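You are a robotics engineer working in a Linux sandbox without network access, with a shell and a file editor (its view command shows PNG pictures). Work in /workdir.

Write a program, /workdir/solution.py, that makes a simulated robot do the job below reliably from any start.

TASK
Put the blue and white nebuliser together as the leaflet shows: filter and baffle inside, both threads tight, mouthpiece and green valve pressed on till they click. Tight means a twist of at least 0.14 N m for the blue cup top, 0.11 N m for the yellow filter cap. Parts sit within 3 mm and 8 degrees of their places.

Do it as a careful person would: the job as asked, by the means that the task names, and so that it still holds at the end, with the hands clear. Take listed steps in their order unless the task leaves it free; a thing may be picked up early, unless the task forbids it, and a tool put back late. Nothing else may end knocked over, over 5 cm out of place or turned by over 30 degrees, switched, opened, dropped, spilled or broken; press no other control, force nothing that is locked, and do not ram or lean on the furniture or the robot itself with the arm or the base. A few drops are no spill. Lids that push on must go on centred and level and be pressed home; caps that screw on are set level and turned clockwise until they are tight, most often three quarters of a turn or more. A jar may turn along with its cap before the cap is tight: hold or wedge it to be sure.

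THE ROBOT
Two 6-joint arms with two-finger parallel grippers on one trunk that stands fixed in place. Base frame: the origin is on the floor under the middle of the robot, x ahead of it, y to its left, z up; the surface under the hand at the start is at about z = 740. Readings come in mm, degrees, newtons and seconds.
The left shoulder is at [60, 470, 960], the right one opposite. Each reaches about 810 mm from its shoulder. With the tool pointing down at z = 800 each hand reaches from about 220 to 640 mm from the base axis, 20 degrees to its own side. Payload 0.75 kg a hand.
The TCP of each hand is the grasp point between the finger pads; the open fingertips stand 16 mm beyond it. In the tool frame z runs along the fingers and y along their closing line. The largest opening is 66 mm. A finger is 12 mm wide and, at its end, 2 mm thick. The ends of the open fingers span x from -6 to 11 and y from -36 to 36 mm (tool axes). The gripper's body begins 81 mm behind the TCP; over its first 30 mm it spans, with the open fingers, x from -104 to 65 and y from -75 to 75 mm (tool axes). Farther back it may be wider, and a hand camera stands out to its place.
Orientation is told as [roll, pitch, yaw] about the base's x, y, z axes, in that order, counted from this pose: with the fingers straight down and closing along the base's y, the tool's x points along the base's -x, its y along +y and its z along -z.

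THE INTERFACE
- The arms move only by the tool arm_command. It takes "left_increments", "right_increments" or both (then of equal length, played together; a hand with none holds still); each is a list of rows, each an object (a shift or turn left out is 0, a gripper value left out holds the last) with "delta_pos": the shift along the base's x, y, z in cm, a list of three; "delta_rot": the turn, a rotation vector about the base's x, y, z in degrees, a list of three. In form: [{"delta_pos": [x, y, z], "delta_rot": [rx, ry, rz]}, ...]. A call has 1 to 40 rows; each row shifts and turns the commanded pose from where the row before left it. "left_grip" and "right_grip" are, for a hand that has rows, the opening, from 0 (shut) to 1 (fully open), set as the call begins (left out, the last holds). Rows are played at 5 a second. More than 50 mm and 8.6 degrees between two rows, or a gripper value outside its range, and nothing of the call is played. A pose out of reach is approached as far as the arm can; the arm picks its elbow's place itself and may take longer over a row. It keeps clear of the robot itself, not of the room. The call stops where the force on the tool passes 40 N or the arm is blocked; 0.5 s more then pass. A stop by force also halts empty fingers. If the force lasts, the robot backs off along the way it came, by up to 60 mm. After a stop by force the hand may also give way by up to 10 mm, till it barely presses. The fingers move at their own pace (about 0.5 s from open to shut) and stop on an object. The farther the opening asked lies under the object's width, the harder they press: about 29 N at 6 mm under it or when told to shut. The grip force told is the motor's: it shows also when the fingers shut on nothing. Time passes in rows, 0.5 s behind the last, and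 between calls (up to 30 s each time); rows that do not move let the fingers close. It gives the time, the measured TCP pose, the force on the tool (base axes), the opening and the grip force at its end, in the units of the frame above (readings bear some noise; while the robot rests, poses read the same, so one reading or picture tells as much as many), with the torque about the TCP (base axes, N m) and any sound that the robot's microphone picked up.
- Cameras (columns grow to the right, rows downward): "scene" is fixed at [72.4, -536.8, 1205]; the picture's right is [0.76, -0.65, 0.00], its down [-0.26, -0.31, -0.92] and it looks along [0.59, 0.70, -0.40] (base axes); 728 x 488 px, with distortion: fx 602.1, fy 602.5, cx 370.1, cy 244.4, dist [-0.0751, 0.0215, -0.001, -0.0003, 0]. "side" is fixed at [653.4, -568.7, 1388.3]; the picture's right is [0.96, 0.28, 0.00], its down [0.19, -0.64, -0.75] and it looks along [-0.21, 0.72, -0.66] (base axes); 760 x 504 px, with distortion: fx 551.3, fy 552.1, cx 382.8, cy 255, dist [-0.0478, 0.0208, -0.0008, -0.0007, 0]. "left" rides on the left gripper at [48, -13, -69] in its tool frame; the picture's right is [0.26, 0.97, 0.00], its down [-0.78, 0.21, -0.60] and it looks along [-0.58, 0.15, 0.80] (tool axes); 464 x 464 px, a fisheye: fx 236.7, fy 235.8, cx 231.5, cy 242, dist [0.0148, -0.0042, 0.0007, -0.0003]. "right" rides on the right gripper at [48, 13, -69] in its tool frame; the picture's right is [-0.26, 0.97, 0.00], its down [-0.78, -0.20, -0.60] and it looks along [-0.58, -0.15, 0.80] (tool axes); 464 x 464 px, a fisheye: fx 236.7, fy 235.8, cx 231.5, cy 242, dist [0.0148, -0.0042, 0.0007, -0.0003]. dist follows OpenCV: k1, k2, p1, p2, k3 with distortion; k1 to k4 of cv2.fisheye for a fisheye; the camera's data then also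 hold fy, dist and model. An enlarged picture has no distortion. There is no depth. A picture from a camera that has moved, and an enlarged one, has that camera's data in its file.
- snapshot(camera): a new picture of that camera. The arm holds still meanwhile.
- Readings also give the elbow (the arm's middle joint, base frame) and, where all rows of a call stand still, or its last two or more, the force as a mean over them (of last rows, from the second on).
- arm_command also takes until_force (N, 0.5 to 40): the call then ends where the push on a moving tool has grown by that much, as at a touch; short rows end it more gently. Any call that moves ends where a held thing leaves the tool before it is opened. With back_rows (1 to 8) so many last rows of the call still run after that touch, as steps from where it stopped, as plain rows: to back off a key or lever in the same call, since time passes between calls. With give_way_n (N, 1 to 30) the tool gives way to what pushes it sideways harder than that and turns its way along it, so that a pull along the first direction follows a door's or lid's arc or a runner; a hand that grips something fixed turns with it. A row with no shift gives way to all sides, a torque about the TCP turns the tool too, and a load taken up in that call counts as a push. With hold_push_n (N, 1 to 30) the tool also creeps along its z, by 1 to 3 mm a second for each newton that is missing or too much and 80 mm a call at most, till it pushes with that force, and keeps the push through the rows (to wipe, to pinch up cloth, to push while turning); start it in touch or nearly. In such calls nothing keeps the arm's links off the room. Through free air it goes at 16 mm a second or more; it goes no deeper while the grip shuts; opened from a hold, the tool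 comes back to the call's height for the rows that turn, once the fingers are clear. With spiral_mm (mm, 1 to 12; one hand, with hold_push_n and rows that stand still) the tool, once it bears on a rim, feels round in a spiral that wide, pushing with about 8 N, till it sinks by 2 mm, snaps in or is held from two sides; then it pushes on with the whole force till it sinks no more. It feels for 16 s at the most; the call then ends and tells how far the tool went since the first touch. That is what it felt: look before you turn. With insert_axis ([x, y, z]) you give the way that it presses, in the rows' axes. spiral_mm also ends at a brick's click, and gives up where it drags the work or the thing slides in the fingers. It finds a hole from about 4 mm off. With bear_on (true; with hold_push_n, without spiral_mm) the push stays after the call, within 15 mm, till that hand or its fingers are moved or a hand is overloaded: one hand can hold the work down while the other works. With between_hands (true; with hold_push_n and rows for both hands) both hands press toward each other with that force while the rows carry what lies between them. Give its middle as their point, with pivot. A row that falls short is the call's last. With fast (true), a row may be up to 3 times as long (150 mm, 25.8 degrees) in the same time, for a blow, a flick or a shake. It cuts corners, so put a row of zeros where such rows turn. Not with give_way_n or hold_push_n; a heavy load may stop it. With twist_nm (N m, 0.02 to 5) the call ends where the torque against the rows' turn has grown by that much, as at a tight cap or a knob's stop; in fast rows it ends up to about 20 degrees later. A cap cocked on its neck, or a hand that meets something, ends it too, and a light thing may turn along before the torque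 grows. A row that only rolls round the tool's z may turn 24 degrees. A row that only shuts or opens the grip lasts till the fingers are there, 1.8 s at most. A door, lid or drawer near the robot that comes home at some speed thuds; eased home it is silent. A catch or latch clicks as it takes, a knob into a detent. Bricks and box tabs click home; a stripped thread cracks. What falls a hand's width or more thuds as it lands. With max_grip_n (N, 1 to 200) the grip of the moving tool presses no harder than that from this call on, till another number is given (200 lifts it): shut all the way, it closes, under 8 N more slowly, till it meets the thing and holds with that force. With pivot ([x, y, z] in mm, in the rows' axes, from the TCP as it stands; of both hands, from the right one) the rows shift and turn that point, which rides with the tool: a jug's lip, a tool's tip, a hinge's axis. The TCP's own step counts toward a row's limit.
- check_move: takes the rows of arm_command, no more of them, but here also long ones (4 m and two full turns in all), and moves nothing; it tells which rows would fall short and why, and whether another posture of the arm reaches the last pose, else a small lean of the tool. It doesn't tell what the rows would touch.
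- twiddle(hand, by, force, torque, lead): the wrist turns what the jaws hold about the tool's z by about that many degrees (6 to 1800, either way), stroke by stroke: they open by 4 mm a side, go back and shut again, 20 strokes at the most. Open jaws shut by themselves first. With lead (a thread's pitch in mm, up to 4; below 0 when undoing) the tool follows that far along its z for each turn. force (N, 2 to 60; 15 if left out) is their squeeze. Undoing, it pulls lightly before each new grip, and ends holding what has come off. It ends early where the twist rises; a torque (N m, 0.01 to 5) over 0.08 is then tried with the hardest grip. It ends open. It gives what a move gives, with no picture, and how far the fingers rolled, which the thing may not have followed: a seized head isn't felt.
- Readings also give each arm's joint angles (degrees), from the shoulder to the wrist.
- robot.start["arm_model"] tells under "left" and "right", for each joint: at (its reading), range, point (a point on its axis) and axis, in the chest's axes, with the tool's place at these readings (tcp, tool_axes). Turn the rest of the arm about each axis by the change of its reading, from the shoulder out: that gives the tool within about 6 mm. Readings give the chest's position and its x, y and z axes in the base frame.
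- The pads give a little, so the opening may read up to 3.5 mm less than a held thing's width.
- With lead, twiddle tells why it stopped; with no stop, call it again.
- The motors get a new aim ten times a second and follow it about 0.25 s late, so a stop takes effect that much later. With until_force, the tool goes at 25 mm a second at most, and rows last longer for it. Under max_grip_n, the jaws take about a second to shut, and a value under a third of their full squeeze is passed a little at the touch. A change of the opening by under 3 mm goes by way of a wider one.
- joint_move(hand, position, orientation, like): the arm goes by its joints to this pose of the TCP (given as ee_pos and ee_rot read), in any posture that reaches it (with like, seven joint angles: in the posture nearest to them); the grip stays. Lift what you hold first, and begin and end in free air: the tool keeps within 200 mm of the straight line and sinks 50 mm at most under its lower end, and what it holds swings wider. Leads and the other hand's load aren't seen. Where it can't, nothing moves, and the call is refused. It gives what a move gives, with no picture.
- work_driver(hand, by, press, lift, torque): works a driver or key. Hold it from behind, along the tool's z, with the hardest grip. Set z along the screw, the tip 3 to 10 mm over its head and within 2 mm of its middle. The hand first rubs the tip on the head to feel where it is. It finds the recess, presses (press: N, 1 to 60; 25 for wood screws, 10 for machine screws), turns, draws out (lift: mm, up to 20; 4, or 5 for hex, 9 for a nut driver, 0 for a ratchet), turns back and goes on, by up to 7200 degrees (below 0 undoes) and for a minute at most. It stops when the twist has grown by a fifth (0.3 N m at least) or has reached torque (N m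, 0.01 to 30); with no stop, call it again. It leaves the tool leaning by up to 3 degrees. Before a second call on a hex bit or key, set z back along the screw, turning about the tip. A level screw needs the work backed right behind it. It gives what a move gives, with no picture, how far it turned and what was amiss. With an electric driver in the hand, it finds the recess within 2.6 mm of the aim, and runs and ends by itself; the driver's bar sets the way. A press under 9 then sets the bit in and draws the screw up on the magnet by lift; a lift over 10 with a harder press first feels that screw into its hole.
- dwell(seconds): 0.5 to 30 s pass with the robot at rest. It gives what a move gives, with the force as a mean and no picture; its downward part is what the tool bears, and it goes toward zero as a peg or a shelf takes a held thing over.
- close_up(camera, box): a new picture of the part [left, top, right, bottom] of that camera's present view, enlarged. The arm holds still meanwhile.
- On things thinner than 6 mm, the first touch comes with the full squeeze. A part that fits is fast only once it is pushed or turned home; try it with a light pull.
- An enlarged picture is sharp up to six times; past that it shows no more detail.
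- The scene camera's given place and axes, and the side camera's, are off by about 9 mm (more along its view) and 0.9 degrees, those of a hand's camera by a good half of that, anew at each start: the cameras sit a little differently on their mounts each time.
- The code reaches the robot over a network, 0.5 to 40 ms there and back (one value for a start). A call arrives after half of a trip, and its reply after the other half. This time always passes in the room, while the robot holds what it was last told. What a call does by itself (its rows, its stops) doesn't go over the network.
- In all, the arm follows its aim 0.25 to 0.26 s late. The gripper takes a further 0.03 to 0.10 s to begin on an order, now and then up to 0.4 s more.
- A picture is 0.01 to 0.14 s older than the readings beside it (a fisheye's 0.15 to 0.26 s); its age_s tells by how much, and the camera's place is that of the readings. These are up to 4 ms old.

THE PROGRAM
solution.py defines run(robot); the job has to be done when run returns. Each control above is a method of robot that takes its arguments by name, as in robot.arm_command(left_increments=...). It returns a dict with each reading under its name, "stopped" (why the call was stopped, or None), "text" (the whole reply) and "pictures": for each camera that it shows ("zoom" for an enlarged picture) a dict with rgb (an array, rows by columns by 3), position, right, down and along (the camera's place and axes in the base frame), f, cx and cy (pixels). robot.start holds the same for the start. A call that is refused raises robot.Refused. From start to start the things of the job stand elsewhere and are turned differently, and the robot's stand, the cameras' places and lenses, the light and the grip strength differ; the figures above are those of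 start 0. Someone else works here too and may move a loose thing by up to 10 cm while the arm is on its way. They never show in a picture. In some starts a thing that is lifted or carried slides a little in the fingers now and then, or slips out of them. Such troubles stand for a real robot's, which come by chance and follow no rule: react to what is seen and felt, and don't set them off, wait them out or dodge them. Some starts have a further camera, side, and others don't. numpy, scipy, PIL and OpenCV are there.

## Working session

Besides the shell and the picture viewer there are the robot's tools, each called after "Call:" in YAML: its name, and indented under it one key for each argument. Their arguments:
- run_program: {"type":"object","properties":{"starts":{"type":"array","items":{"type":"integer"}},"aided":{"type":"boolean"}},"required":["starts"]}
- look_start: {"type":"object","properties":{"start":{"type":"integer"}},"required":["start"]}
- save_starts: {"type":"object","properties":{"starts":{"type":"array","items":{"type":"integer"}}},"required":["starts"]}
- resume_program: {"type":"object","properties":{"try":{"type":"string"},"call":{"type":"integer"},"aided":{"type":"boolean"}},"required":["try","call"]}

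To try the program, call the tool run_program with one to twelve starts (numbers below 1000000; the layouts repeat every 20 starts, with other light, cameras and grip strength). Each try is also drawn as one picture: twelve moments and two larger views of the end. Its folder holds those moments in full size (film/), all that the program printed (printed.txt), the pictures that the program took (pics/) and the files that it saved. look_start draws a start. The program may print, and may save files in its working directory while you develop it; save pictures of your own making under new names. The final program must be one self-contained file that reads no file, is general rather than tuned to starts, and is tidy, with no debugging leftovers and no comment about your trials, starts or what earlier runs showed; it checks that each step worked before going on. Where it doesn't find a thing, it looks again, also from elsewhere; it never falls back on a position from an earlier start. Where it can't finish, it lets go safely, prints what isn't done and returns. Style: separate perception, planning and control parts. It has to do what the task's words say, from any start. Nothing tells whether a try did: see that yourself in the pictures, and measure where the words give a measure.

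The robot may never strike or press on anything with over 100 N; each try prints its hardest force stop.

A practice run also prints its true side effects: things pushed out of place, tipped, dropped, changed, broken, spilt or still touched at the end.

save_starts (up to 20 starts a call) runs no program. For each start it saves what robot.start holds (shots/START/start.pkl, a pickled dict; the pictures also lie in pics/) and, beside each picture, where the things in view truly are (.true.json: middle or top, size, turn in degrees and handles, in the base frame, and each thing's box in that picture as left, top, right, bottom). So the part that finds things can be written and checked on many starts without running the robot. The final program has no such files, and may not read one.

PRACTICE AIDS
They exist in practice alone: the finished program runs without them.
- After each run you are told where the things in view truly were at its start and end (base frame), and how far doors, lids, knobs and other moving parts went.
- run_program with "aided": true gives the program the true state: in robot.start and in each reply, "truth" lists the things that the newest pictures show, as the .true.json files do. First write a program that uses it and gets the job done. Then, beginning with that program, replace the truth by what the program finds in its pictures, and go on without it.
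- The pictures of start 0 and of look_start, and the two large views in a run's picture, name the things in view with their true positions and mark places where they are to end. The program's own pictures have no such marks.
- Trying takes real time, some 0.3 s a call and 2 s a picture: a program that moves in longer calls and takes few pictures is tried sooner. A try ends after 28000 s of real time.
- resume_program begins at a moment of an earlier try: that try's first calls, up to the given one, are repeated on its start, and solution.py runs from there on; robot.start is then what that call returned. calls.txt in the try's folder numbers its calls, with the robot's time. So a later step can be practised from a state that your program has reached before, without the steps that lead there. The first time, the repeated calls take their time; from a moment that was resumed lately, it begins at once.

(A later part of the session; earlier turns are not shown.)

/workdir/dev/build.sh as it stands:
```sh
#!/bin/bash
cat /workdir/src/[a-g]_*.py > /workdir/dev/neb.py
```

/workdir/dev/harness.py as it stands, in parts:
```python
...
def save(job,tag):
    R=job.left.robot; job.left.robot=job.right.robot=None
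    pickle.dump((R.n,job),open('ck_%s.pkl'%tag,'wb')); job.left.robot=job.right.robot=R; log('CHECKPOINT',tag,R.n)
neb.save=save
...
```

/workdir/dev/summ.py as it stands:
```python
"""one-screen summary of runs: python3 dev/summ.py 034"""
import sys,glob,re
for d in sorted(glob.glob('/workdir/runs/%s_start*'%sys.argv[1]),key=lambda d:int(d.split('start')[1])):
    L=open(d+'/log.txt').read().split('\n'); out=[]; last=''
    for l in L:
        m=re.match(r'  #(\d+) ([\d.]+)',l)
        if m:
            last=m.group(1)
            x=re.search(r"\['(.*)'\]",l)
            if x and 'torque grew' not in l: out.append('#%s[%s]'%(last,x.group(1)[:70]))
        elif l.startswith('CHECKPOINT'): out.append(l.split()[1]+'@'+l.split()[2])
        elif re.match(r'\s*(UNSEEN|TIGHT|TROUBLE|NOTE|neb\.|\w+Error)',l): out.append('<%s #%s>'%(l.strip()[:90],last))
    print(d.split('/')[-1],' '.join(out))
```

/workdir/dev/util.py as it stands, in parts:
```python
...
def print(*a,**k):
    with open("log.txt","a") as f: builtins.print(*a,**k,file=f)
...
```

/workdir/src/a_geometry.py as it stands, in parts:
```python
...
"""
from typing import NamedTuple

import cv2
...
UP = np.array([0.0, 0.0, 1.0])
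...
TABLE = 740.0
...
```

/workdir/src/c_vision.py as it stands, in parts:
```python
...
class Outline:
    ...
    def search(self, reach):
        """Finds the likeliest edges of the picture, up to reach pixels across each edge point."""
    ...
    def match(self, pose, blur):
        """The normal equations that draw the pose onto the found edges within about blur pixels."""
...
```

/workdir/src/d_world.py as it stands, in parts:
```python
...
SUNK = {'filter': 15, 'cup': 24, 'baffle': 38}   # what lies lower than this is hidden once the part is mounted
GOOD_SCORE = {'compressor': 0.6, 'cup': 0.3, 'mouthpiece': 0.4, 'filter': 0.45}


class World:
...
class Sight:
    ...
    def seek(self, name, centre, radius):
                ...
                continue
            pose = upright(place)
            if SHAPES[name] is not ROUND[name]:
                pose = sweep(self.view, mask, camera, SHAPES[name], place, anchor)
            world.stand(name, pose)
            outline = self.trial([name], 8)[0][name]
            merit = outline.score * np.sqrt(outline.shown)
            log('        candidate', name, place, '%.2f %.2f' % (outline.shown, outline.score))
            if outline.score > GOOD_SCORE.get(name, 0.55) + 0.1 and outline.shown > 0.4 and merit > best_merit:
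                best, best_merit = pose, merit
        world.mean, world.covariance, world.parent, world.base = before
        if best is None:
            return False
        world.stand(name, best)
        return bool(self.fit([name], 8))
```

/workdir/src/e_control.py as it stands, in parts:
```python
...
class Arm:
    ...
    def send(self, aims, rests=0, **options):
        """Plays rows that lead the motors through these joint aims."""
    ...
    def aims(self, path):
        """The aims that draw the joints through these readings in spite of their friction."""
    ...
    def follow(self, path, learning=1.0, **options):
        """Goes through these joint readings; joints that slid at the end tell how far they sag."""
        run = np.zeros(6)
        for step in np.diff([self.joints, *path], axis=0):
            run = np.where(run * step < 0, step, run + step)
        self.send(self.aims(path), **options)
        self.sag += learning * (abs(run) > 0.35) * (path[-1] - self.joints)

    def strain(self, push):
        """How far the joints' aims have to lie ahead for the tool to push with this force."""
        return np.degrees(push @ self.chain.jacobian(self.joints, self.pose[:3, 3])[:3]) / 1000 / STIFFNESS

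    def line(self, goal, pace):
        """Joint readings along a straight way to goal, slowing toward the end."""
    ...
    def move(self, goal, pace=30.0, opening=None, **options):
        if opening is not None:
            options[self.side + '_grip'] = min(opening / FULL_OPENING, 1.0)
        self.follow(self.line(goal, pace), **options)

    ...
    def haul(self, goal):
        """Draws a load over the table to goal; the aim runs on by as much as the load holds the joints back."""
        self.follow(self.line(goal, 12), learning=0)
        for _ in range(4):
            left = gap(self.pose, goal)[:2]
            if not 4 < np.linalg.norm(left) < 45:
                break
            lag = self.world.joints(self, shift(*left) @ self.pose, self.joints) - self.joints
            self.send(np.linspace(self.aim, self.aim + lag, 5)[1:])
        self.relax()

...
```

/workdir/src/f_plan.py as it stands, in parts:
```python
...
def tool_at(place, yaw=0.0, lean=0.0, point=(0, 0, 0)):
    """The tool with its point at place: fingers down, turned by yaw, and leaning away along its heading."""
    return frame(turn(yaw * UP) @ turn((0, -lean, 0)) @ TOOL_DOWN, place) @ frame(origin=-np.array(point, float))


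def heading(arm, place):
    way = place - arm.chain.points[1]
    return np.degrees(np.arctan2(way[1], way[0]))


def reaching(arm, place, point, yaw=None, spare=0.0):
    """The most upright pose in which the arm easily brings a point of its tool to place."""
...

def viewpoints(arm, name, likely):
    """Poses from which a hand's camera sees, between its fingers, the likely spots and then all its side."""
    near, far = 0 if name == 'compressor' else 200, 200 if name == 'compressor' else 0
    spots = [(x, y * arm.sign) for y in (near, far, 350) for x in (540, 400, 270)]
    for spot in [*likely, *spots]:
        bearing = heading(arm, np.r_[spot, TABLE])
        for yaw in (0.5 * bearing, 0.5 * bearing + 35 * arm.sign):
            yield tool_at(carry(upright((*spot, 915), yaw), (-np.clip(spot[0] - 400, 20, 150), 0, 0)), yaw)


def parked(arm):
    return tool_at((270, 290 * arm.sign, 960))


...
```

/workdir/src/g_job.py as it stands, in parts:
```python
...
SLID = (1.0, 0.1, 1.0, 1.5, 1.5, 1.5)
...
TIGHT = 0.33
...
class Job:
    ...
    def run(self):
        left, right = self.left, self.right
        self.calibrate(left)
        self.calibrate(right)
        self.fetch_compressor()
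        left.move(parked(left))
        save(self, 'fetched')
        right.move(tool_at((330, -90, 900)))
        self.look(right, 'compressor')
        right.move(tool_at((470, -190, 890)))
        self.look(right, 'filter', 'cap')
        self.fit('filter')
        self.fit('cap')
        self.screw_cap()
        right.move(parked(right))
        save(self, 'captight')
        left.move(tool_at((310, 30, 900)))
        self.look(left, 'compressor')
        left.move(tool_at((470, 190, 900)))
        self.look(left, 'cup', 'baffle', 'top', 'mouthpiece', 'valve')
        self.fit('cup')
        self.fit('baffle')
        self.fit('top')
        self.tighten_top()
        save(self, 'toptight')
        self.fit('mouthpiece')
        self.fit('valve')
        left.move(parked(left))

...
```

Call:
run_program:
  starts: [3,6,7,8,13,15,16,17,18,19]
  aided: true

```text
start 3: the program ran to its end; ended at 789 s after 458 calls; force stops 0; side effects: none; picture: runs/036_start3/film.png
truly, at the start (base frame, mm): nebuliser compressor middle [525.0, -7.0, 776.0], turned -87.0 degrees; white air filter middle [505.0, -205.0, 756.0], turned -90.0 degrees; medicine cup middle [591.0, 153.0, 775.0], turned -91.0 degrees; orange baffle middle [509.0, 155.0, 769.0], turned -91.0 degrees; yellow filter cap middle [585.0, -205.0, 757.0], turned -90.0 degrees; blue cup top middle [511.0, 248.0, 764.0], turned -91.0 degrees; white mouthpiece middle [588.0, 246.0, 765.0], turned -91.0 degrees; green valve cap middle [552.0, 202.0, 752.0], turned -91.0 degrees; air filter tray middle [545.0, -205.0, 746.0], turned -90.0 degrees; nebuliser parts tray middle [552.0, 202.0, 748.0], turned -91.0 degrees
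truly, at the end (base frame, mm): nebuliser compressor middle [330.0, -32.0, 776.0], turned -84.0 degrees; white air filter middle [342.0, -81.0, 814.0], turned -102.0 degrees; medicine cup middle [335.0, 6.0, 817.0], turned -86.0 degrees; orange baffle middle [335.0, 6.0, 839.0], turned -75.0 degrees; yellow filter cap middle [343.0, -81.0, 816.0], turned -98.0 degrees; blue cup top middle [335.0, 6.0, 858.0], turned 80.0 degrees; white mouthpiece middle [318.0, 4.0, 888.0], turned -84.0 degrees; green valve cap middle [334.0, 6.0, 908.0], turned -107.0 degrees; air filter tray middle [545.0, -205.0, 746.0], turned -90.0 degrees; nebuliser parts tray middle [552.0, 202.0, 748.0], turned -91.0 degrees
truly, parts that move: baby oil bottle flip lid turns from 0 (shut) to 150 (open) degrees: -0 at the start, -0 to -0 on the way, -0 at the end

start 6: the program ran to its end; ended at 858 s after 494 calls; force stops 0; side effects: none; picture: runs/036_start6/film.png
truly, at the start (base frame, mm): nebuliser compressor middle [564.0, -37.0, 776.0], turned -81.0 degrees; white air filter middle [505.0, -205.0, 756.0], turned -90.0 degrees; medicine cup middle [585.0, 147.0, 775.0], turned -90.0 degrees; orange baffle middle [503.0, 147.0, 769.0], turned -90.0 degrees; yellow filter cap middle [585.0, -205.0, 757.0], turned -90.0 degrees; blue cup top middle [503.0, 240.0, 764.0], turned -90.0 degrees; white mouthpiece middle [580.0, 240.0, 765.0], turned -90.0 degrees; green valve cap middle [545.0, 195.0, 752.0], turned -90.0 degrees; nebuliser parts tray middle [545.0, 195.0, 748.0], turned -90.0 degrees; air filter tray middle [545.0, -205.0, 746.0], turned -90.0 degrees
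truly, at the end (base frame, mm): nebuliser compressor middle [342.0, -34.0, 776.0], turned -62.0 degrees; white air filter middle [373.0, -74.0, 814.0], turned -102.0 degrees; medicine cup middle [332.0, 2.0, 817.0], turned -78.0 degrees; yellow filter cap middle [373.0, -75.0, 816.0], turned -112.0 degrees; blue cup top middle [332.0, 2.0, 858.0], turned 82.0 degrees; white mouthpiece middle [316.0, -6.0, 888.0], turned -62.0 degrees; green valve cap middle [332.0, 2.0, 908.0], turned -81.0 degrees; air filter tray middle [545.0, -205.0, 746.0], turned -90.0 degrees; nebuliser parts tray middle [544.0, 195.0, 748.0], turned -90.0 degrees
truly, parts that move: baby oil bottle flip lid turns from 0 (shut) to 150 (open) degrees: -0 at the start, -0 to -0 on the way, -0 at the end

start 7: the program ran to its end; ended at 794 s after 469 calls; force stops 0; side effects: none; picture: runs/036_start7/film.png
truly, at the start (base frame, mm): nebuliser compressor middle [531.0, -11.0, 776.0], turned -97.0 degrees; white air filter middle [505.0, -205.0, 756.0], turned -90.0 degrees; medicine cup middle [585.0, 147.0, 775.0], turned -90.0 degrees; orange baffle middle [503.0, 147.0, 769.0], turned -90.0 degrees; yellow filter cap middle [585.0, -205.0, 757.0], turned -90.0 degrees; blue cup top middle [503.0, 240.0, 764.0], turned -90.0 degrees; white mouthpiece middle [580.0, 240.0, 765.0], turned -90.0 degrees; green valve cap middle [545.0, 195.0, 752.0], turned -90.0 degrees; nebuliser parts tray middle [545.0, 195.0, 748.0], turned -90.0 degrees; air filter tray middle [545.0, -205.0, 746.0], turned -90.0 degrees
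truly, at the end (base frame, mm): nebuliser compressor middle [324.0, -34.0, 776.0], turned -96.0 degrees; white air filter middle [327.0, -84.0, 814.0], turned -102.0 degrees; medicine cup middle [336.0, 3.0, 817.0], turned -78.0 degrees; orange baffle middle [337.0, 3.0, 839.0], turned -73.0 degrees; yellow filter cap middle [327.0, -84.0, 816.0], turned -112.0 degrees; blue cup top middle [336.0, 3.0, 858.0], turned 75.0 degrees; white mouthpiece middle [319.0, 5.0, 888.0], turned -96.0 degrees; green valve cap middle [336.0, 3.0, 908.0], turned -82.0 degrees; nebuliser parts tray middle [545.0, 195.0, 748.0], turned -90.0 degrees; air filter tray middle [545.0, -205.0, 746.0], turned -90.0 degrees

start 8: the program ran to its end; ended at 768 s after 447 calls; force stops 0; side effects: none; picture: runs/036_start8/film.png
truly, at the start (base frame, mm): nebuliser compressor middle [535.0, -27.0, 776.0], turned -79.0 degrees; white air filter middle [490.0, -207.0, 756.0], turned -87.0 degrees; medicine cup middle [582.0, 149.0, 775.0], turned -88.0 degrees; orange baffle middle [500.0, 147.0, 769.0], turned -88.0 degrees; yellow filter cap middle [570.0, -204.0, 757.0], turned -87.0 degrees; blue cup top middle [496.0, 239.0, 764.0], turned -88.0 degrees; white mouthpiece middle [573.0, 242.0, 765.0], turned -88.0 degrees; green valve cap middle [540.0, 196.0, 752.0], turned -88.0 degrees; air filter tray middle [530.0, -206.0, 746.0], turned -87.0 degrees; nebuliser parts tray middle [540.0, 196.0, 748.0], turned -88.0 degrees
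truly, at the end (base frame, mm): nebuliser compressor middle [320.0, -36.0, 776.0], turned -78.0 degrees; white air filter middle [338.0, -83.0, 814.0], turned -99.0 degrees; medicine cup middle [320.0, 2.0, 817.0], turned -75.0 degrees; orange baffle middle [320.0, 2.0, 839.0], turned -67.0 degrees; yellow filter cap middle [338.0, -84.0, 816.0], turned -109.0 degrees; blue cup top middle [320.0, 2.0, 858.0], turned 102.0 degrees; white mouthpiece middle [304.0, -1.0, 888.0], turned -79.0 degrees; green valve cap middle [320.0, 2.0, 908.0], turned -79.0 degrees; air filter tray middle [530.0, -206.0, 746.0], turned -87.0 degrees; nebuliser parts tray middle [540.0, 196.0, 748.0], turned -88.0 degrees

start 13: the program ran to its end; ended at 787 s after 469 calls; force stops 0; side effects: none; picture: runs/036_start13/film.png
truly, at the start (base frame, mm): nebuliser compressor middle [547.0, -39.0, 776.0], turned -88.0 degrees; white air filter middle [505.0, -205.0, 756.0], turned -90.0 degrees; medicine cup middle [585.0, 147.0, 775.0], turned -90.0 degrees; orange baffle middle [503.0, 147.0, 769.0], turned -90.0 degrees; yellow filter cap middle [585.0, -205.0, 757.0], turned -90.0 degrees; blue cup top middle [503.0, 240.0, 764.0], turned -90.0 degrees; white mouthpiece middle [580.0, 240.0, 765.0], turned -90.0 degrees; green valve cap middle [545.0, 195.0, 752.0], turned -90.0 degrees; air filter tray middle [545.0, -205.0, 746.0], turned -90.0 degrees; nebuliser parts tray middle [545.0, 195.0, 748.0], turned -90.0 degrees
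truly, at the end (base frame, mm): nebuliser compressor middle [329.0, -32.0, 776.0], turned -84.0 degrees; white air filter middle [342.0, -81.0, 814.0], turned -101.0 degrees; medicine cup middle [333.0, 7.0, 817.0], turned -80.0 degrees; orange baffle middle [334.0, 7.0, 839.0], turned -73.0 degrees; yellow filter cap middle [342.0, -81.0, 816.0], turned -124.0 degrees; blue cup top middle [333.0, 7.0, 858.0], turned 86.0 degrees; white mouthpiece middle [316.0, 6.0, 888.0], turned -86.0 degrees; green valve cap middle [333.0, 7.0, 908.0], turned -91.0 degrees; air filter tray middle [545.0, -205.0, 746.0], turned -90.0 degrees; nebuliser parts tray middle [545.0, 195.0, 748.0], turned -90.0 degrees

start 15: the program ran to its end; ended at 790 s after 468 calls; force stops 0; side effects: none; picture: runs/036_start15/film.png
truly, at the start (base frame, mm): nebuliser compressor middle [516.0, -6.0, 776.0], turned -91.0 degrees; white air filter middle [505.0, -205.0, 756.0], turned -90.0 degrees; medicine cup middle [591.0, 149.0, 775.0], turned -92.0 degrees; orange baffle middle [509.0, 152.0, 769.0], turned -92.0 degrees; yellow filter cap middle [585.0, -205.0, 757.0], turned -90.0 degrees; blue cup top middle [512.0, 245.0, 764.0], turned -92.0 degrees; white mouthpiece middle [589.0, 242.0, 765.0], turned -92.0 degrees; green valve cap middle [552.0, 199.0, 752.0], turned -92.0 degrees; air filter tray middle [545.0, -205.0, 746.0], turned -90.0 degrees; nebuliser parts tray middle [552.0, 199.0, 748.0], turned -92.0 degrees
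truly, at the end (base frame, mm): nebuliser compressor middle [332.0, -25.0, 776.0], turned -86.0 degrees; white air filter middle [344.0, -74.0, 814.0], turned -101.0 degrees; medicine cup middle [338.0, 13.0, 817.0], turned -84.0 degrees; orange baffle middle [338.0, 14.0, 839.0], turned -78.0 degrees; yellow filter cap middle [344.0, -74.0, 816.0], turned -97.0 degrees; blue cup top middle [338.0, 13.0, 858.0], turned 93.0 degrees; white mouthpiece middle [321.0, 12.0, 888.0], turned -86.0 degrees; green valve cap middle [337.0, 13.0, 908.0], turned -84.0 degrees; air filter tray middle [545.0, -205.0, 746.0], turned -90.0 degrees; nebuliser parts tray middle [552.0, 199.0, 748.0], turned -92.0 degrees

start 16: the program ran to its end; ended at 760 s after 456 calls; force stops 0; side effects: none; picture: runs/036_start16/film.png
truly, at the start (base frame, mm): nebuliser compressor middle [519.0, -3.0, 776.0], turned -92.0 degrees; white air filter middle [505.0, -205.0, 756.0], turned -90.0 degrees; medicine cup middle [585.0, 147.0, 775.0], turned -90.0 degrees; orange baffle middle [503.0, 147.0, 769.0], turned -90.0 degrees; yellow filter cap middle [585.0, -205.0, 757.0], turned -90.0 degrees; blue cup top middle [503.0, 240.0, 764.0], turned -90.0 degrees; white mouthpiece middle [580.0, 240.0, 765.0], turned -90.0 degrees; green valve cap middle [545.0, 195.0, 752.0], turned -90.0 degrees; air filter tray middle [545.0, -205.0, 746.0], turned -90.0 degrees; nebuliser parts tray middle [545.0, 195.0, 748.0], turned -90.0 degrees
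truly, at the end (base frame, mm): nebuliser compressor middle [315.0, -40.0, 776.0], turned -91.0 degrees; white air filter middle [323.0, -90.0, 814.0], turned -102.0 degrees; medicine cup middle [324.0, -3.0, 817.0], turned -79.0 degrees; orange baffle middle [324.0, -3.0, 839.0], turned -75.0 degrees; yellow filter cap middle [323.0, -90.0, 816.0], turned -112.0 degrees; blue cup top middle [324.0, -3.0, 858.0], turned 96.0 degrees; white mouthpiece middle [307.0, -2.0, 888.0], turned -92.0 degrees; green valve cap middle [324.0, -3.0, 908.0], turned -81.0 degrees; nebuliser parts tray middle [545.0, 195.0, 748.0], turned -90.0 degrees; air filter tray middle [544.0, -205.0, 746.0], turned -90.0 degrees

start 17: the program ran to its end; ended at 16 s after 17 calls; force stops 0; side effects: none; picture: runs/036_start17/film.png
truly, at the start (base frame, mm): nebuliser compressor middle [520.0, -34.0, 776.0], turned -97.0 degrees; white air filter middle [505.0, -205.0, 756.0], turned -90.0 degrees; medicine cup middle [585.0, 147.0, 775.0], turned -90.0 degrees; orange baffle middle [503.0, 147.0, 769.0], turned -90.0 degrees; yellow filter cap middle [585.0, -205.0, 757.0], turned -90.0 degrees; blue cup top middle [503.0, 240.0, 764.0], turned -90.0 degrees; white mouthpiece middle [580.0, 240.0, 765.0], turned -90.0 degrees; green valve cap middle [545.0, 195.0, 752.0], turned -90.0 degrees; nebuliser parts tray middle [545.0, 195.0, 748.0], turned -90.0 degrees; air filter tray middle [545.0, -205.0, 746.0], turned -90.0 degrees
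truly, at the end (base frame, mm): nebuliser compressor middle [520.0, -34.0, 776.0], turned -97.0 degrees; white air filter middle [505.0, -205.0, 756.0], turned -90.0 degrees; medicine cup middle [585.0, 147.0, 775.0], turned -90.0 degrees; orange baffle middle [503.0, 147.0, 769.0], turned -90.0 degrees; yellow filter cap middle [585.0, -205.0, 757.0], turned -90.0 degrees; blue cup top middle [503.0, 240.0, 764.0], turned -90.0 degrees; white mouthpiece middle [580.0, 240.0, 765.0], turned -90.0 degrees; green valve cap middle [545.0, 195.0, 752.0], turned -90.0 degrees; nebuliser parts tray middle [545.0, 195.0, 748.0], turned -90.0 degrees; air filter tray middle [545.0, -205.0, 746.0], turned -90.0 degrees; nebuliser leaflet middle [813.0, -68.0, 873.0], turned -93.0 degrees
neb.Trouble: a pose is out of reach

start 18: the program ran to its end; ended at 805 s after 470 calls; force stops 0; side effects: none; picture: runs/036_start18/film.png
truly, at the start (base frame, mm): nebuliser compressor middle [522.0, -16.0, 776.0], turned -82.0 degrees; white air filter middle [493.0, -210.0, 756.0], turned -85.0 degrees; medicine cup middle [591.0, 149.0, 775.0], turned -94.0 degrees; orange baffle middle [509.0, 154.0, 769.0], turned -94.0 degrees; yellow filter cap middle [573.0, -203.0, 757.0], turned -85.0 degrees; blue cup top middle [515.0, 247.0, 764.0], turned -94.0 degrees; white mouthpiece middle [592.0, 242.0, 765.0], turned -94.0 degrees; green valve cap middle [554.0, 199.0, 752.0], turned -94.0 degrees; nebuliser parts tray middle [554.0, 199.0, 748.0], turned -94.0 degrees; air filter tray middle [533.0, -206.0, 746.0], turned -85.0 degrees
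truly, at the end (base frame, mm): nebuliser compressor middle [322.0, -41.0, 776.0], turned -80.0 degrees; white air filter middle [338.0, -89.0, 814.0], turned -97.0 degrees; medicine cup middle [324.0, -3.0, 817.0], turned -81.0 degrees; orange baffle middle [324.0, -3.0, 839.0], turned -76.0 degrees; yellow filter cap middle [338.0, -89.0, 816.0], turned -93.0 degrees; blue cup top middle [324.0, -3.0, 858.0], turned 93.0 degrees; white mouthpiece middle [307.0, -5.0, 888.0], turned -81.0 degrees; green valve cap middle [324.0, -3.0, 908.0], turned -86.0 degrees; air filter tray middle [533.0, -207.0, 746.0], turned -85.0 degrees; nebuliser parts tray middle [553.0, 200.0, 748.0], turned -94.0 degrees
truly, parts that move: baby oil bottle flip lid turns from 0 (shut) to 150 (open) degrees: -0 at the start, -0 to -0 on the way, -0 at the end

start 19: the program ran to its end; ended at 830 s after 485 calls; force stops 0; side effects: none; picture: runs/036_start19/film.png
truly, at the start (base frame, mm): nebuliser compressor middle [550.0, -20.0, 776.0], turned -95.0 degrees; white air filter middle [505.0, -205.0, 756.0], turned -90.0 degrees; medicine cup middle [585.0, 147.0, 775.0], turned -90.0 degrees; orange baffle middle [503.0, 147.0, 769.0], turned -90.0 degrees; yellow filter cap middle [585.0, -205.0, 757.0], turned -90.0 degrees; blue cup top middle [503.0, 240.0, 764.0], turned -90.0 degrees; white mouthpiece middle [580.0, 240.0, 765.0], turned -90.0 degrees; green valve cap middle [545.0, 195.0, 752.0], turned -90.0 degrees; nebuliser parts tray middle [545.0, 195.0, 748.0], turned -90.0 degrees; air filter tray middle [545.0, -205.0, 746.0], turned -90.0 degrees
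truly, at the end (base frame, mm): nebuliser compressor middle [331.0, -38.0, 776.0], turned -85.0 degrees; white air filter middle [343.0, -87.0, 814.0], turned -102.0 degrees; medicine cup middle [336.0, 0.0, 817.0], turned -78.0 degrees; orange baffle middle [336.0, 0.0, 839.0], turned -72.0 degrees; yellow filter cap middle [343.0, -87.0, 816.0], turned -113.0 degrees; blue cup top middle [336.0, 0.0, 858.0], turned 97.0 degrees; white mouthpiece middle [319.0, -1.0, 888.0], turned -86.0 degrees; green valve cap middle [336.0, 0.0, 908.0], turned -80.0 degrees; air filter tray middle [545.0, -205.0, 746.0], turned -90.0 degrees; nebuliser parts tray middle [545.0, 195.0, 748.0], turned -90.0 degrees
```

```bash
cd /workdir; python3 dev/summ.py 036; tail -32 runs/036_start17/log.txt | cut -c1-200; for r in runs/036_start{3,6,13,19}; do echo $r; grep -A5 -m1 "'left_grip': 0.61" $r/log.txt | cut -c1-130; done
```

```text
036_start3 fetched@35 filter@78 cap@119 <TIGHT after 731, 0.36 #150> captight@156 cup@202 baffle@243 top@281 <TIGHT after 552, 0.38 #365> toptight@376 #410[heard: snap] mouthpiece@418 #451[heard: snap] valve@457
036_start6 fetched@55 filter@95 cap@144 <TIGHT after 744, 0.35 #173> captight@179 cup@228 baffle@273 top@312 <TIGHT after 555, 0.34 #398> toptight@409 #445[heard: snap] mouthpiece@453 #485[heard: snap] valve@493
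036_start7 fetched@38 filter@81 cap@121 <TIGHT after 744, 0.36 #156> captight@162 cup@209 baffle@248 top@288 <TIGHT after 561, 0.36 #381> toptight@392 #423[heard: snap] mouthpiece@431 #462[heard: snap] valve@468
036_start8 fetched@38 filter@80 cap@117 <TIGHT after 742, 0.37 #147> captight@153 cup@199 baffle@237 top@275 <TIGHT after 542, 0.43 #358> toptight@369 #401[heard: snap] mouthpiece@409 #440[heard: snap] valve@446
036_start13 fetched@35 filter@78 cap@115 <TIGHT after 758, 0.37 #149> captight@155 cup@203 baffle@244 top@284 <TIGHT after 541, 0.36 #370> toptight@381 #418[heard: snap] mouthpiece@426 #460[heard: snap] valve@468
036_start15 fetched@35 filter@80 cap@122 <TIGHT after 729, 0.34 #157> captight@163 cup@209 baffle@250 top@293 <TIGHT after 537, 0.39 #375> toptight@386 #421[heard: snap] mouthpiece@429 #461[heard: snap] valve@467
036_start16 fetched@35 filter@77 cap@114 <TIGHT after 742, 0.39 #147> captight@153 cup@200 baffle@238 top@280 <TIGHT after 539, 0.44 #365> toptight@376 #405[heard: snap] mouthpiece@413 #447[heard: snap] valve@455
036_start17 <neb.Trouble: a pose is out of reach #16>
036_start18 fetched@35 filter@76 cap@121 <TIGHT after 727, 0.43 #153> captight@159 cup@205 baffle@250 top@293 <TIGHT after 538, 0.41 #377> toptight@388 #422[heard: snap] mouthpiece@430 #463[heard: snap] valve@469
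036_start19 fetched@35 filter@83 cap@123 <TIGHT after 750, 0.36 #156> captight@162 cup@211 baffle@252 top@298 <TIGHT after 539, 0.37 #385> toptight@396 #430[heard: snap] mouthpiece@438 #476[heard: snap] valve@484
        candidate compressor [590.7 131.9 740. ] 0.51 0.25
        candidate compressor [560.7  95.9 740. ] 0.73 0.25
        candidate compressor [659.7  32.9 740. ] 1.00 0.17
        candidate compressor [665.7 110.9 740. ] 0.98 0.20
        candidate compressor [575.7 128.9 740. ] 0.58 0.17
LOOK #17 left ('compressor',) 4.9s err [0. 0. 0. 0. 0. 0. 0. 0. 0. 0. 0. 0. 0. 0. 0.]
Traceback (most recent call last):
  File "/workdir/dev/harness.py", line 64, in launch
    body(job) if body else job.run()
                           ~~~~~~~^^
  File "/workdir/dev/neb.py", line 1080, in run
    self.fetch_compressor()
    ~~~~~~~~~~~~~~~~~~~~~^^
  File "/workdir/dev/neb.py", line 1150, in fetch_compressor
    self.find(arm, 'compressor')
    ~~~~~~~~~^^^^^^^^^^^^^^^^^^^
  File "/workdir/dev/neb.py", line 1122, in find
    arm.move(pose, opening=FULL_OPENING)
    ~~~~~~~~^^^^^^^^^^^^^^^^^^^^^^^^^^^^
  File "/workdir/dev/neb.py", line 876, in move
    self.follow(self.line(goal, pace), **options)
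                ~~~~~~~~~^^^^^^^^^^^^
  File "/workdir/dev/neb.py", line 867, in line
    path.append(self.world.joints(self, between(start, goal, share), path[-1]))
                ~~~~~~~~~~~~~~~~~^^^^^^^^^^^^^^^^^^^^^^^^^^^^^^^^^^^^^^^^^^^^^
  File "/workdir/dev/neb.py", line 583, in joints
    return arm.chain.solve(shift(*-error[6:9]) @ pose @ inverse(nudge(error[9:])), near + error[:6]) - error[:6]
           ~~~~~~~~~~~~~~~^^^^^^^^^^^^^^^^^^^^^^^^^^^^^^^^^^^^^^^^^^^^^^^^^^^^^^^^^^^^^^^^^^^^^^^^^^
  File "/workdir/dev/neb.py", line 766, in solve
    raise Trouble('a pose is out of reach')
neb.Trouble: a pose is out of reach

runs/036_start3
  #26 32.3 l 1 [531.6, 27.0, 807.7] [0.9, -22.6, -45.6] F [-3.3, 3.6, 5.8] T [0.37, 0.03, 0.05] w 11.6 0.1 {'left_grip': 0.61} 
  #27 36.9 l 20 [358.6, 14.2, 808.2] [0.5, -22.9, -42.6] F [8.3, -3.7, -3.9] T [0.23, 0.08, 0.2] w 11.9 0.0  
  #28 38.3 l 4 [334.7, 2.7, 808.4] [0.6, -23.0, -43.0] F [4.9, 0.2, -4.1] T [-0.13, -0.2, 0.23] w 12.2 0.0  
  #29 39.0 l 1 [333.5, 2.0, 808.0] [0.3, -22.9, -43.0] F [-0.7, 0.0, 1.7] T [0.12, 0.15, 0.0] w 12.2 0.0  
  #30 40.5 l 1 [333.7, 2.1, 808.3] [0.5, -23.0, -43.0] F [1.4, -0.8, -0.3] T [0.01, 0.03, 0.06] w 3.0 0.1 {'left_grip': 0.03} 
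  #31 42.5 l 7 [320.6, 11.4, 852.2] [0.2, -23.2, -43.2] F [2.0, -4.0, -1.5] T [-0.05, -0.01, -0.04] w 3.0 0.0  
runs/036_start6
  #26 33.6 l 1 [570.4, 6.5, 804.8] [0.5, -35.8, -43.2] F [0.5, -0.3, 2.1] T [0.21, 0.18, 0.07] w 9.6 0.1 {'left_grip': 0.61} 
  #27 39.0 l 24 [338.5, 7.8, 810.5] [2.2, -37.5, -43.1] F [1.8, -2.7, -3.1] T [-0.08, 0.03, -0.04] w 40.3 0.1  
  #28 40.3 l 4 [337.0, 11.6, 812.3] [2.4, -37.5, -43.2] F [1.4, -3.2, -1.8] T [-0.01, 0.0, 0.04] w 40.3 0.1  
  #29 41.0 l 1 [337.0, 10.4, 813.0] [2.2, -37.8, -43.3] F [0.2, -0.8, -0.5] T [0.06, -0.04, 0.04] w 40.3 0.1  
  #30 42.0 l 1 [337.3, 10.2, 813.4] [2.3, -37.9, -43.3] F [-0.6, 0.7, -1.1] T [-0.08, 0.03, -0.02] w 2.6 0.0 {'left_grip': 0.03} 
  #31 43.9 l 7 [317.8, 24.7, 852.4] [1.7, -38.6, -43.0] F [1.4, -3.1, -2.0] T [-0.06, 0.0, -0.08] w 2.6 0.1  
runs/036_start13
  #26 33.4 l 1 [555.0, -2.1, 805.7] [2.1, -33.4, -46.3] F [-3.9, 4.1, 4.9] T [0.18, 0.25, 0.01] w 7.1 0.1 {'left_grip': 0.61} 
  #27 38.4 l 22 [357.6, 17.1, 809.1] [2.1, -34.4, -43.1] F [8.2, -4.7, -5.6] T [0.08, 0.02, 0.23] w 10.9 0.0  
  #28 39.8 l 4 [335.4, 6.1, 809.3] [2.3, -34.5, -43.4] F [7.7, -1.0, -5.5] T [0.01, 0.05, 0.11] w 11.3 0.0  
  #29 40.5 l 1 [335.2, 6.3, 809.3] [2.4, -34.5, -43.2] F [0.3, 0.7, -3.9] T [-0.04, 0.11, -0.06] w 11.5 0.1  
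  #30 41.4 l 1 [335.4, 6.0, 809.7] [2.5, -34.6, -43.4] F [-0.5, 0.5, -0.8] T [0.05, 0.03, 0.04] w 1.0 0.1 {'left_grip': 0.03} 
  #31 43.4 l 7 [316.4, 19.9, 851.1] [2.7, -35.5, -43.4] F [1.2, -3.3, -2.0] T [-0.05, -0.02, -0.04] w 1.0 0.0  
runs/036_start19
  #26 33.0 l 1 [563.7, 18.1, 812.5] [-2.3, -31.0, -41.1] F [-7.4, 6.4, 4.3] T [-0.05, 0.16, -0.09] w 10.8 0.0 {'left_grip': 0.61} 
  #27 38.0 l 22 [359.8, 13.0, 812.0] [-2.7, -30.4, -36.8] F [8.8, -4.4, -4.7] T [0.11, 0.08, 0.26] w 13.1 0.1  
  #28 39.4 l 4 [336.0, 4.5, 812.0] [-2.3, -30.2, -36.9] F [7.2, -1.4, -1.4] T [-0.08, -0.02, 0.09] w 13.8 0.1  
  #29 40.1 l 1 [336.0, 4.9, 811.9] [-2.2, -30.1, -36.9] F [0.2, -0.9, -4.4] T [0.06, 0.07, 0.04] w 13.8 0.0  
  #30 41.1 l 1 [336.2, 4.5, 812.4] [-2.0, -30.2, -37.5] F [-0.5, 0.5, -0.6] T [0.04, 0.03, -0.01] w 3.7 0.1 {'left_grip': 0.03} 
  #31 43.0 l 7 [321.5, 14.6, 855.8] [-2.0, -30.7, -37.8] F [0.6, -4.1, -1.8] T [-0.08, -0.09, -0.03] w 3.7 0.1  
```

View /workdir/runs/036_start17/ov/017.jpg

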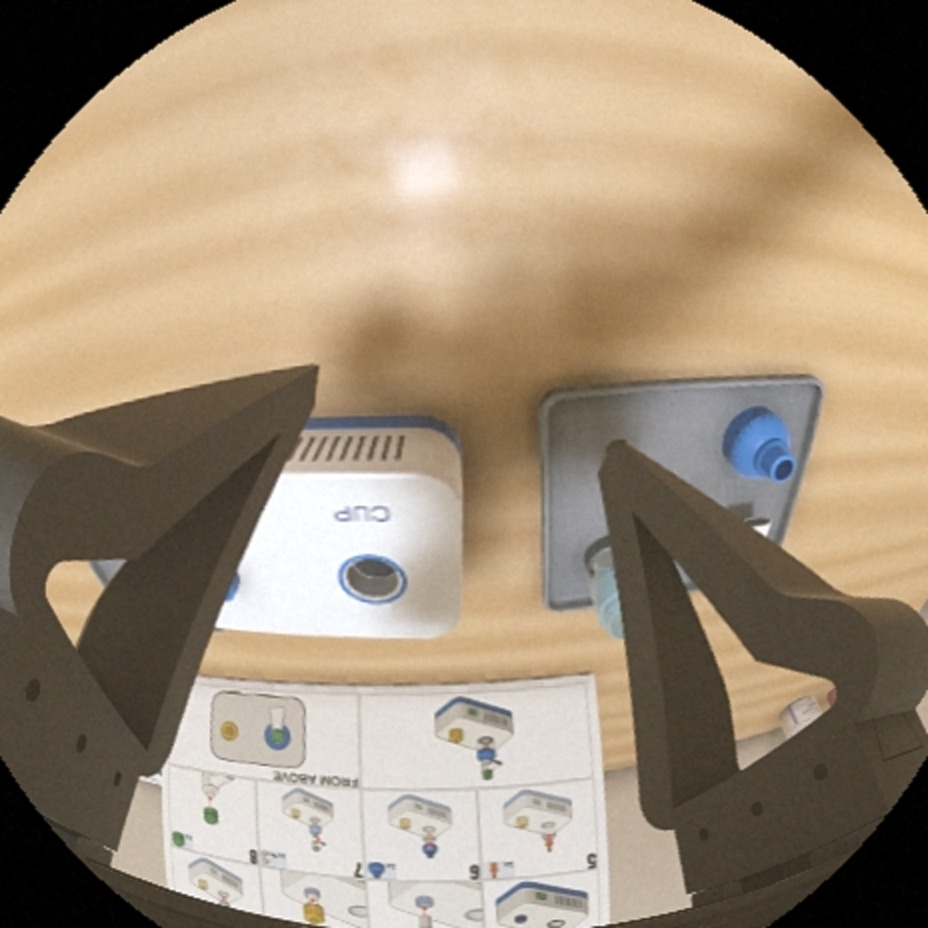

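```bash
cd /workdir; cat > dev/slides.py <<'E'
import sys,glob,re,numpy as np
for d in sorted(sum([glob.glob('/workdir/runs/%s_start*'%a) for a in sys.argv[1:]],[]),key=lambda d:int(d.split('start')[1])):
    H={}
    for l in open(d+'/log.txt'):
        m=re.match(r'\s+([+-])(\w+)\s+sh ([\d.]+) sc ([\d.]+).* in (left|right) \[(.*?)\] tilt \[(.*?)\].*tilt (\S+)$',l)
        if m: H.setdefault(m.group(2),[]).append((np.array(m.group(6).split()+m.group(7).split(),float),m.group(1),m.group(8)))
    out=[]
    for n,v in H.items():
        a=np.array([x[0] for x in v]); dd=np.diff(a,axis=0)
        if len(dd) and (abs(dd[:,:3]).max()>1.2 or abs(dd[:,3:]).max()>2.5) or any(x[1]=='-' for x in v): out.append('%s %s %s'%(n,np.round(dd,1).tolist(),[x[1]+x[2] for x in v]))
    print(d.split('/')[-1],'\n     '.join(out))
E
python3 dev/slides.py 034 035 036; grep -h "candidate" runs/036*/log.txt | awk '{n=$2; s=$NF; print n, s}' | sort | awk '{a[$1]=a[$1]" "$2} END{for(k in a) print k, a[k]}'
```

```text
034_start0 
034_start1 
036_start3 filter [[-0.3, -0.2, 1.4, -0.5, -0.3], [-0.1, -0.1, 0.3, -0.2, -0.1]] ['+0', '+0', '+1']
034_start4 
034_start5 filter [[-0.4, -0.1, 1.4, -0.1, -1.1], [-0.1, -0.1, 0.3, -0.3, -0.3]] ['+1', '+0', '+1']
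036_start6 
036_start7 
035_start8 
036_start8 
035_start9 
035_start10 
035_start11 filter [[-0.3, -0.1, 1.4, 0.0, -0.6], [-0.2, -0.1, 0.3, -0.1, 0.1]] ['+1', '+1', '+1']
035_start12 filter [[-0.3, -0.1, 1.6, 0.1, -0.5], [-0.3, -0.2, 0.8, -0.4, -0.2]] ['+0', '+0', '+1']
035_start13 filter [[-0.4, -0.2, 1.2, 0.3, -0.9], [-0.2, -0.1, 0.4, -0.3, 0.0]] ['+1', '+1', '+1']
036_start13 filter [[-0.3, -0.2, 1.3, 0.2, -1.3], [-0.2, 0.0, 0.6, -0.4, -0.1]] ['+0', '+0', '+1']
035_start14 
035_start15 top [[-0.6, 0.1, 1.6, -0.9, -0.1], [0.0, 0.0, 0.1, -0.1, 0.1]] ['+0', '+1', '+2']
036_start15 top [[-0.5, 0.2, 1.5, -1.2, -0.2], [-0.1, 0.1, 0.1, 0.0, 0.0]] ['+0', '+1', '+2']
036_start16 
036_start17 
036_start18 
036_start19 
compressor  0.10 0.11 0.11 0.15 0.16 0.17 0.17 0.18 0.20 0.23 0.24 0.25 0.25 0.32 0.42 0.85 0.86 0.86 0.86 0.87 0.88 0.88 0.88 0.88 0.89
cap  0.84 0.84 0.84 0.85 0.85 0.86 0.86 0.86 0.87
mouthpiece  0.10 0.11 0.13 0.14 0.15 0.17 0.17 0.19 0.20 0.21 0.21 0.21 0.21 0.22 0.22 0.22 0.24 0.24 0.24 0.24 0.25 0.26 0.26 0.33 0.34 0.37 0.38 0.40 0.43 0.43 0.55 0.61 0.64 0.70 0.70 0.71 0.72 0.73 0.73 0.74 0.74
cup  0.10 0.12 0.14 0.14 0.15 0.16 0.16 0.18 0.18 0.18 0.18 0.19 0.19 0.19 0.19 0.19 0.19 0.20 0.20 0.20 0.20 0.21 0.21 0.22 0.22 0.22 0.22 0.22 0.22 0.22 0.23 0.23 0.23 0.23 0.24 0.24 0.24 0.25 0.25 0.25 0.28 0.28 0.28 0.28 0.28 0.28 0.28 0.30 0.30 0.30 0.30 0.31 0.31 0.33 0.33 0.34 0.41 0.55 0.56 0.56 0.57 0.57 0.57 0.59 0.59 0.61 0.62
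baffle  0.80 0.83 0.83 0.84 0.84 0.84 0.85 0.86 0.87
top  0.80 0.80 0.80 0.81 0.81 0.81 0.81 0.82 0.82
filter  0.78 0.82 0.82 0.83 0.84 0.87 0.88 0.89 0.89
valve  0.85 0.86 0.86 0.86 0.86 0.87 0.87 0.87 0.88
```

```bash
cd /workdir; python3 - <<'E'
def sub(f,a,b):
    s=open(f).read(); assert s.count(a)==1,(f,a,s.count(a)); open(f,'w').write(s.replace(a,b))
s=open('src/f_plan.py').read()
a=s.index('def viewpoints'); b=s.index('def parked')
s=s[:a]+'''def viewing(arm, spot, aside=0):
    """A pose from which the hand's camera sees a spot of the table with no finger in the way."""
    spot = np.r_[spot[:2], TABLE]
    return reaching(arm, spot, (0, 0, 185), heading(arm, spot) + aside)


def viewpoints(arm, name, likely):
    """Poses that show the likely spots and then all the hand's side of the table."""
    rows = (0, 200, 380) if name == 'compressor' else (200, 0, 380)
    for spot in [*likely, *[(x, y * arm.sign) for x in (560, 380) for y in rows]]:
        for aside in (0, 30 * arm.sign):
            with suppress(Trouble):
                yield viewing(arm, spot, aside)


'''+s[b:]
open('src/f_plan.py','w').write(s)
sub('src/a_geometry.py',"from typing import NamedTuple\n","from contextlib import suppress\nfrom typing import NamedTuple\n")
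sub('src/d_world.py',"outline.score > GOOD_SCORE.get(name, 0.55) + 0.1 and","outline.score > SURE_SCORE.get(name, 0.65) and")
sub('src/d_world.py',"'filter': 0.45}\n","'filter': 0.45}\nSURE_SCORE = {'cup': 0.46, 'mouthpiece': 0.5}\n")
sub('src/e_control.py',"""        self.follow(self.line(goal, 12), learning=0)
""","""        push = self.strain(-6 * UP)
        self.send([self.aim + push] + [aim + push for aim in self.aims(self.line(goal, 12))])
""")
sub('src/g_job.py',"        right.move(tool_at((470, -190, 890)))\n","        right.move(viewing(right, (560, -200)))\n")
sub('src/g_job.py',"        left.move(tool_at((470, 190, 900)))\n","        left.move(viewing(left, (560, 200)))\n")
E
sh dev/build.sh; cat > dev/summ.py <<'E'
"""one-screen summary of runs: python3 dev/summ.py 034"""
import sys,glob,re,numpy as np
for d in sorted(sum([glob.glob('/workdir/runs/%s_start*'%a) for a in sys.argv[1:]],[]),key=lambda d:int(d.split('start')[1])):
    L=open(d+'/log.txt').read().split('\n'); out=[]; last=''; P={}; H={}; hauled=False; snaps=0; ck=''
    for l in L:
        m=re.match(r'  #(\d+) ([\d.]+)',l)
        if m:
            last=m.group(1); hauled|="_grip': 0.61}" in l and not ck
            x=re.search(r"\['(.*)'\]",l)
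            if x and x.group(1)=='heard: snap': snaps+=1
            elif x and 'torque grew' not in l: out.append('#%s[%s]'%(last,x.group(1)[:70]))
        elif l.startswith('CHECKPOINT'): ck=l.split()[1]+'@'+l.split()[2]
        elif re.match(r'\s*TIGHT',l): out.append('T'+l.strip()[12:].replace(', ','/'))
        elif re.match(r'\s*(UNSEEN|TROUBLE|NOTE|neb\.|\w+Error)',l): out.append('<%s #%s>'%(l.strip()[:90],last))
        m=re.match(r'\s+([+-])(\w+)\s+sh .*TRUE \[(.*?)\]',l)
        if m:
            n=m.group(2); p=np.array(m.group(3).split(),float)
            h=re.search(r' in (left|right) \[(.*?)\] tilt \[(.*?)\]',l)
            if h:
                a=np.array(h.group(2).split()+h.group(3).split(),float)
                if n in H and (abs(a-H[n])>(1.2,1.2,2,2.5,2.5)).any(): out.append('<SLID %s %s #%s>'%(n,np.round(a-H[n],1),last))
                H[n]=a
            elif ' in ' not in l:
                if n in P and np.linalg.norm(p-P[n])>6 and not (hauled and n=='compressor'): out.append('<MOVED %s %s #%s>'%(n,np.round(p-P[n])[:2],last))
                P[n]=p
                if n=='compressor': hauled=False
    print(d.split('/')[-1],ck,'snaps',snaps,' '.join(out))
E
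python3 dev/summ.py 034 035 036
```

```text
034_start0 valve@453 snaps 2 T737.3338434722148 T553.3675624413355
034_start1 valve@464 snaps 2 T731.9634652026124 T541.5226046999271
036_start3 valve@457 snaps 2 T731/0.36 T552/0.38
034_start4 valve@458 snaps 2 T789.3641784884385 T533.4088444585418
034_start5 valve@436 snaps 2 T823.0000101587237 <UNSEEN IN HAND baffle #202> <UNSEEN IN HAND baffle #207> <UNSEEN IN HAND baffle #210> T540.6793350829323
036_start6 valve@493 snaps 2 T744/0.35 T555/0.34
036_start7 valve@468 snaps 2 T744/0.36 T561/0.36
035_start8  snaps 0 <neb.Trouble: the compressor does not come within reach #84>
036_start8 valve@446 snaps 2 T742/0.37 T542/0.43
035_start9 valve@471 snaps 2 <MOVED compressor [-54. -10.] #19> T969/0.39 T539/0.45
035_start10 valve@452 snaps 2 T749/0.38 T585/0.36
035_start11 valve@458 snaps 2 T730/0.37 T540/0.36
035_start12 valve@467 snaps 2 T730/0.41 T541/0.36
035_start13 fetched@35 snaps 0 <neb.Trouble: the filter does not show in its place #77>
036_start13 valve@468 snaps 2 T758/0.37 T541/0.36
035_start14 valve@451 snaps 2 T772/0.40 T543/0.38
035_start15 toptight@383 snaps 0 T733/0.34 T542/0.44 <neb.Trouble: the mouthpiece does not show #385>
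036_start15 valve@467 snaps 2 T729/0.34 T537/0.39
036_start16 valve@455 snaps 2 T742/0.39 T539/0.44
036_start17  snaps 0 <neb.Trouble: a pose is out of reach #16>
036_start18 valve@469 snaps 2 T727/0.43 T538/0.41
036_start19 valve@484 snaps 2 T750/0.36 T539/0.37
```

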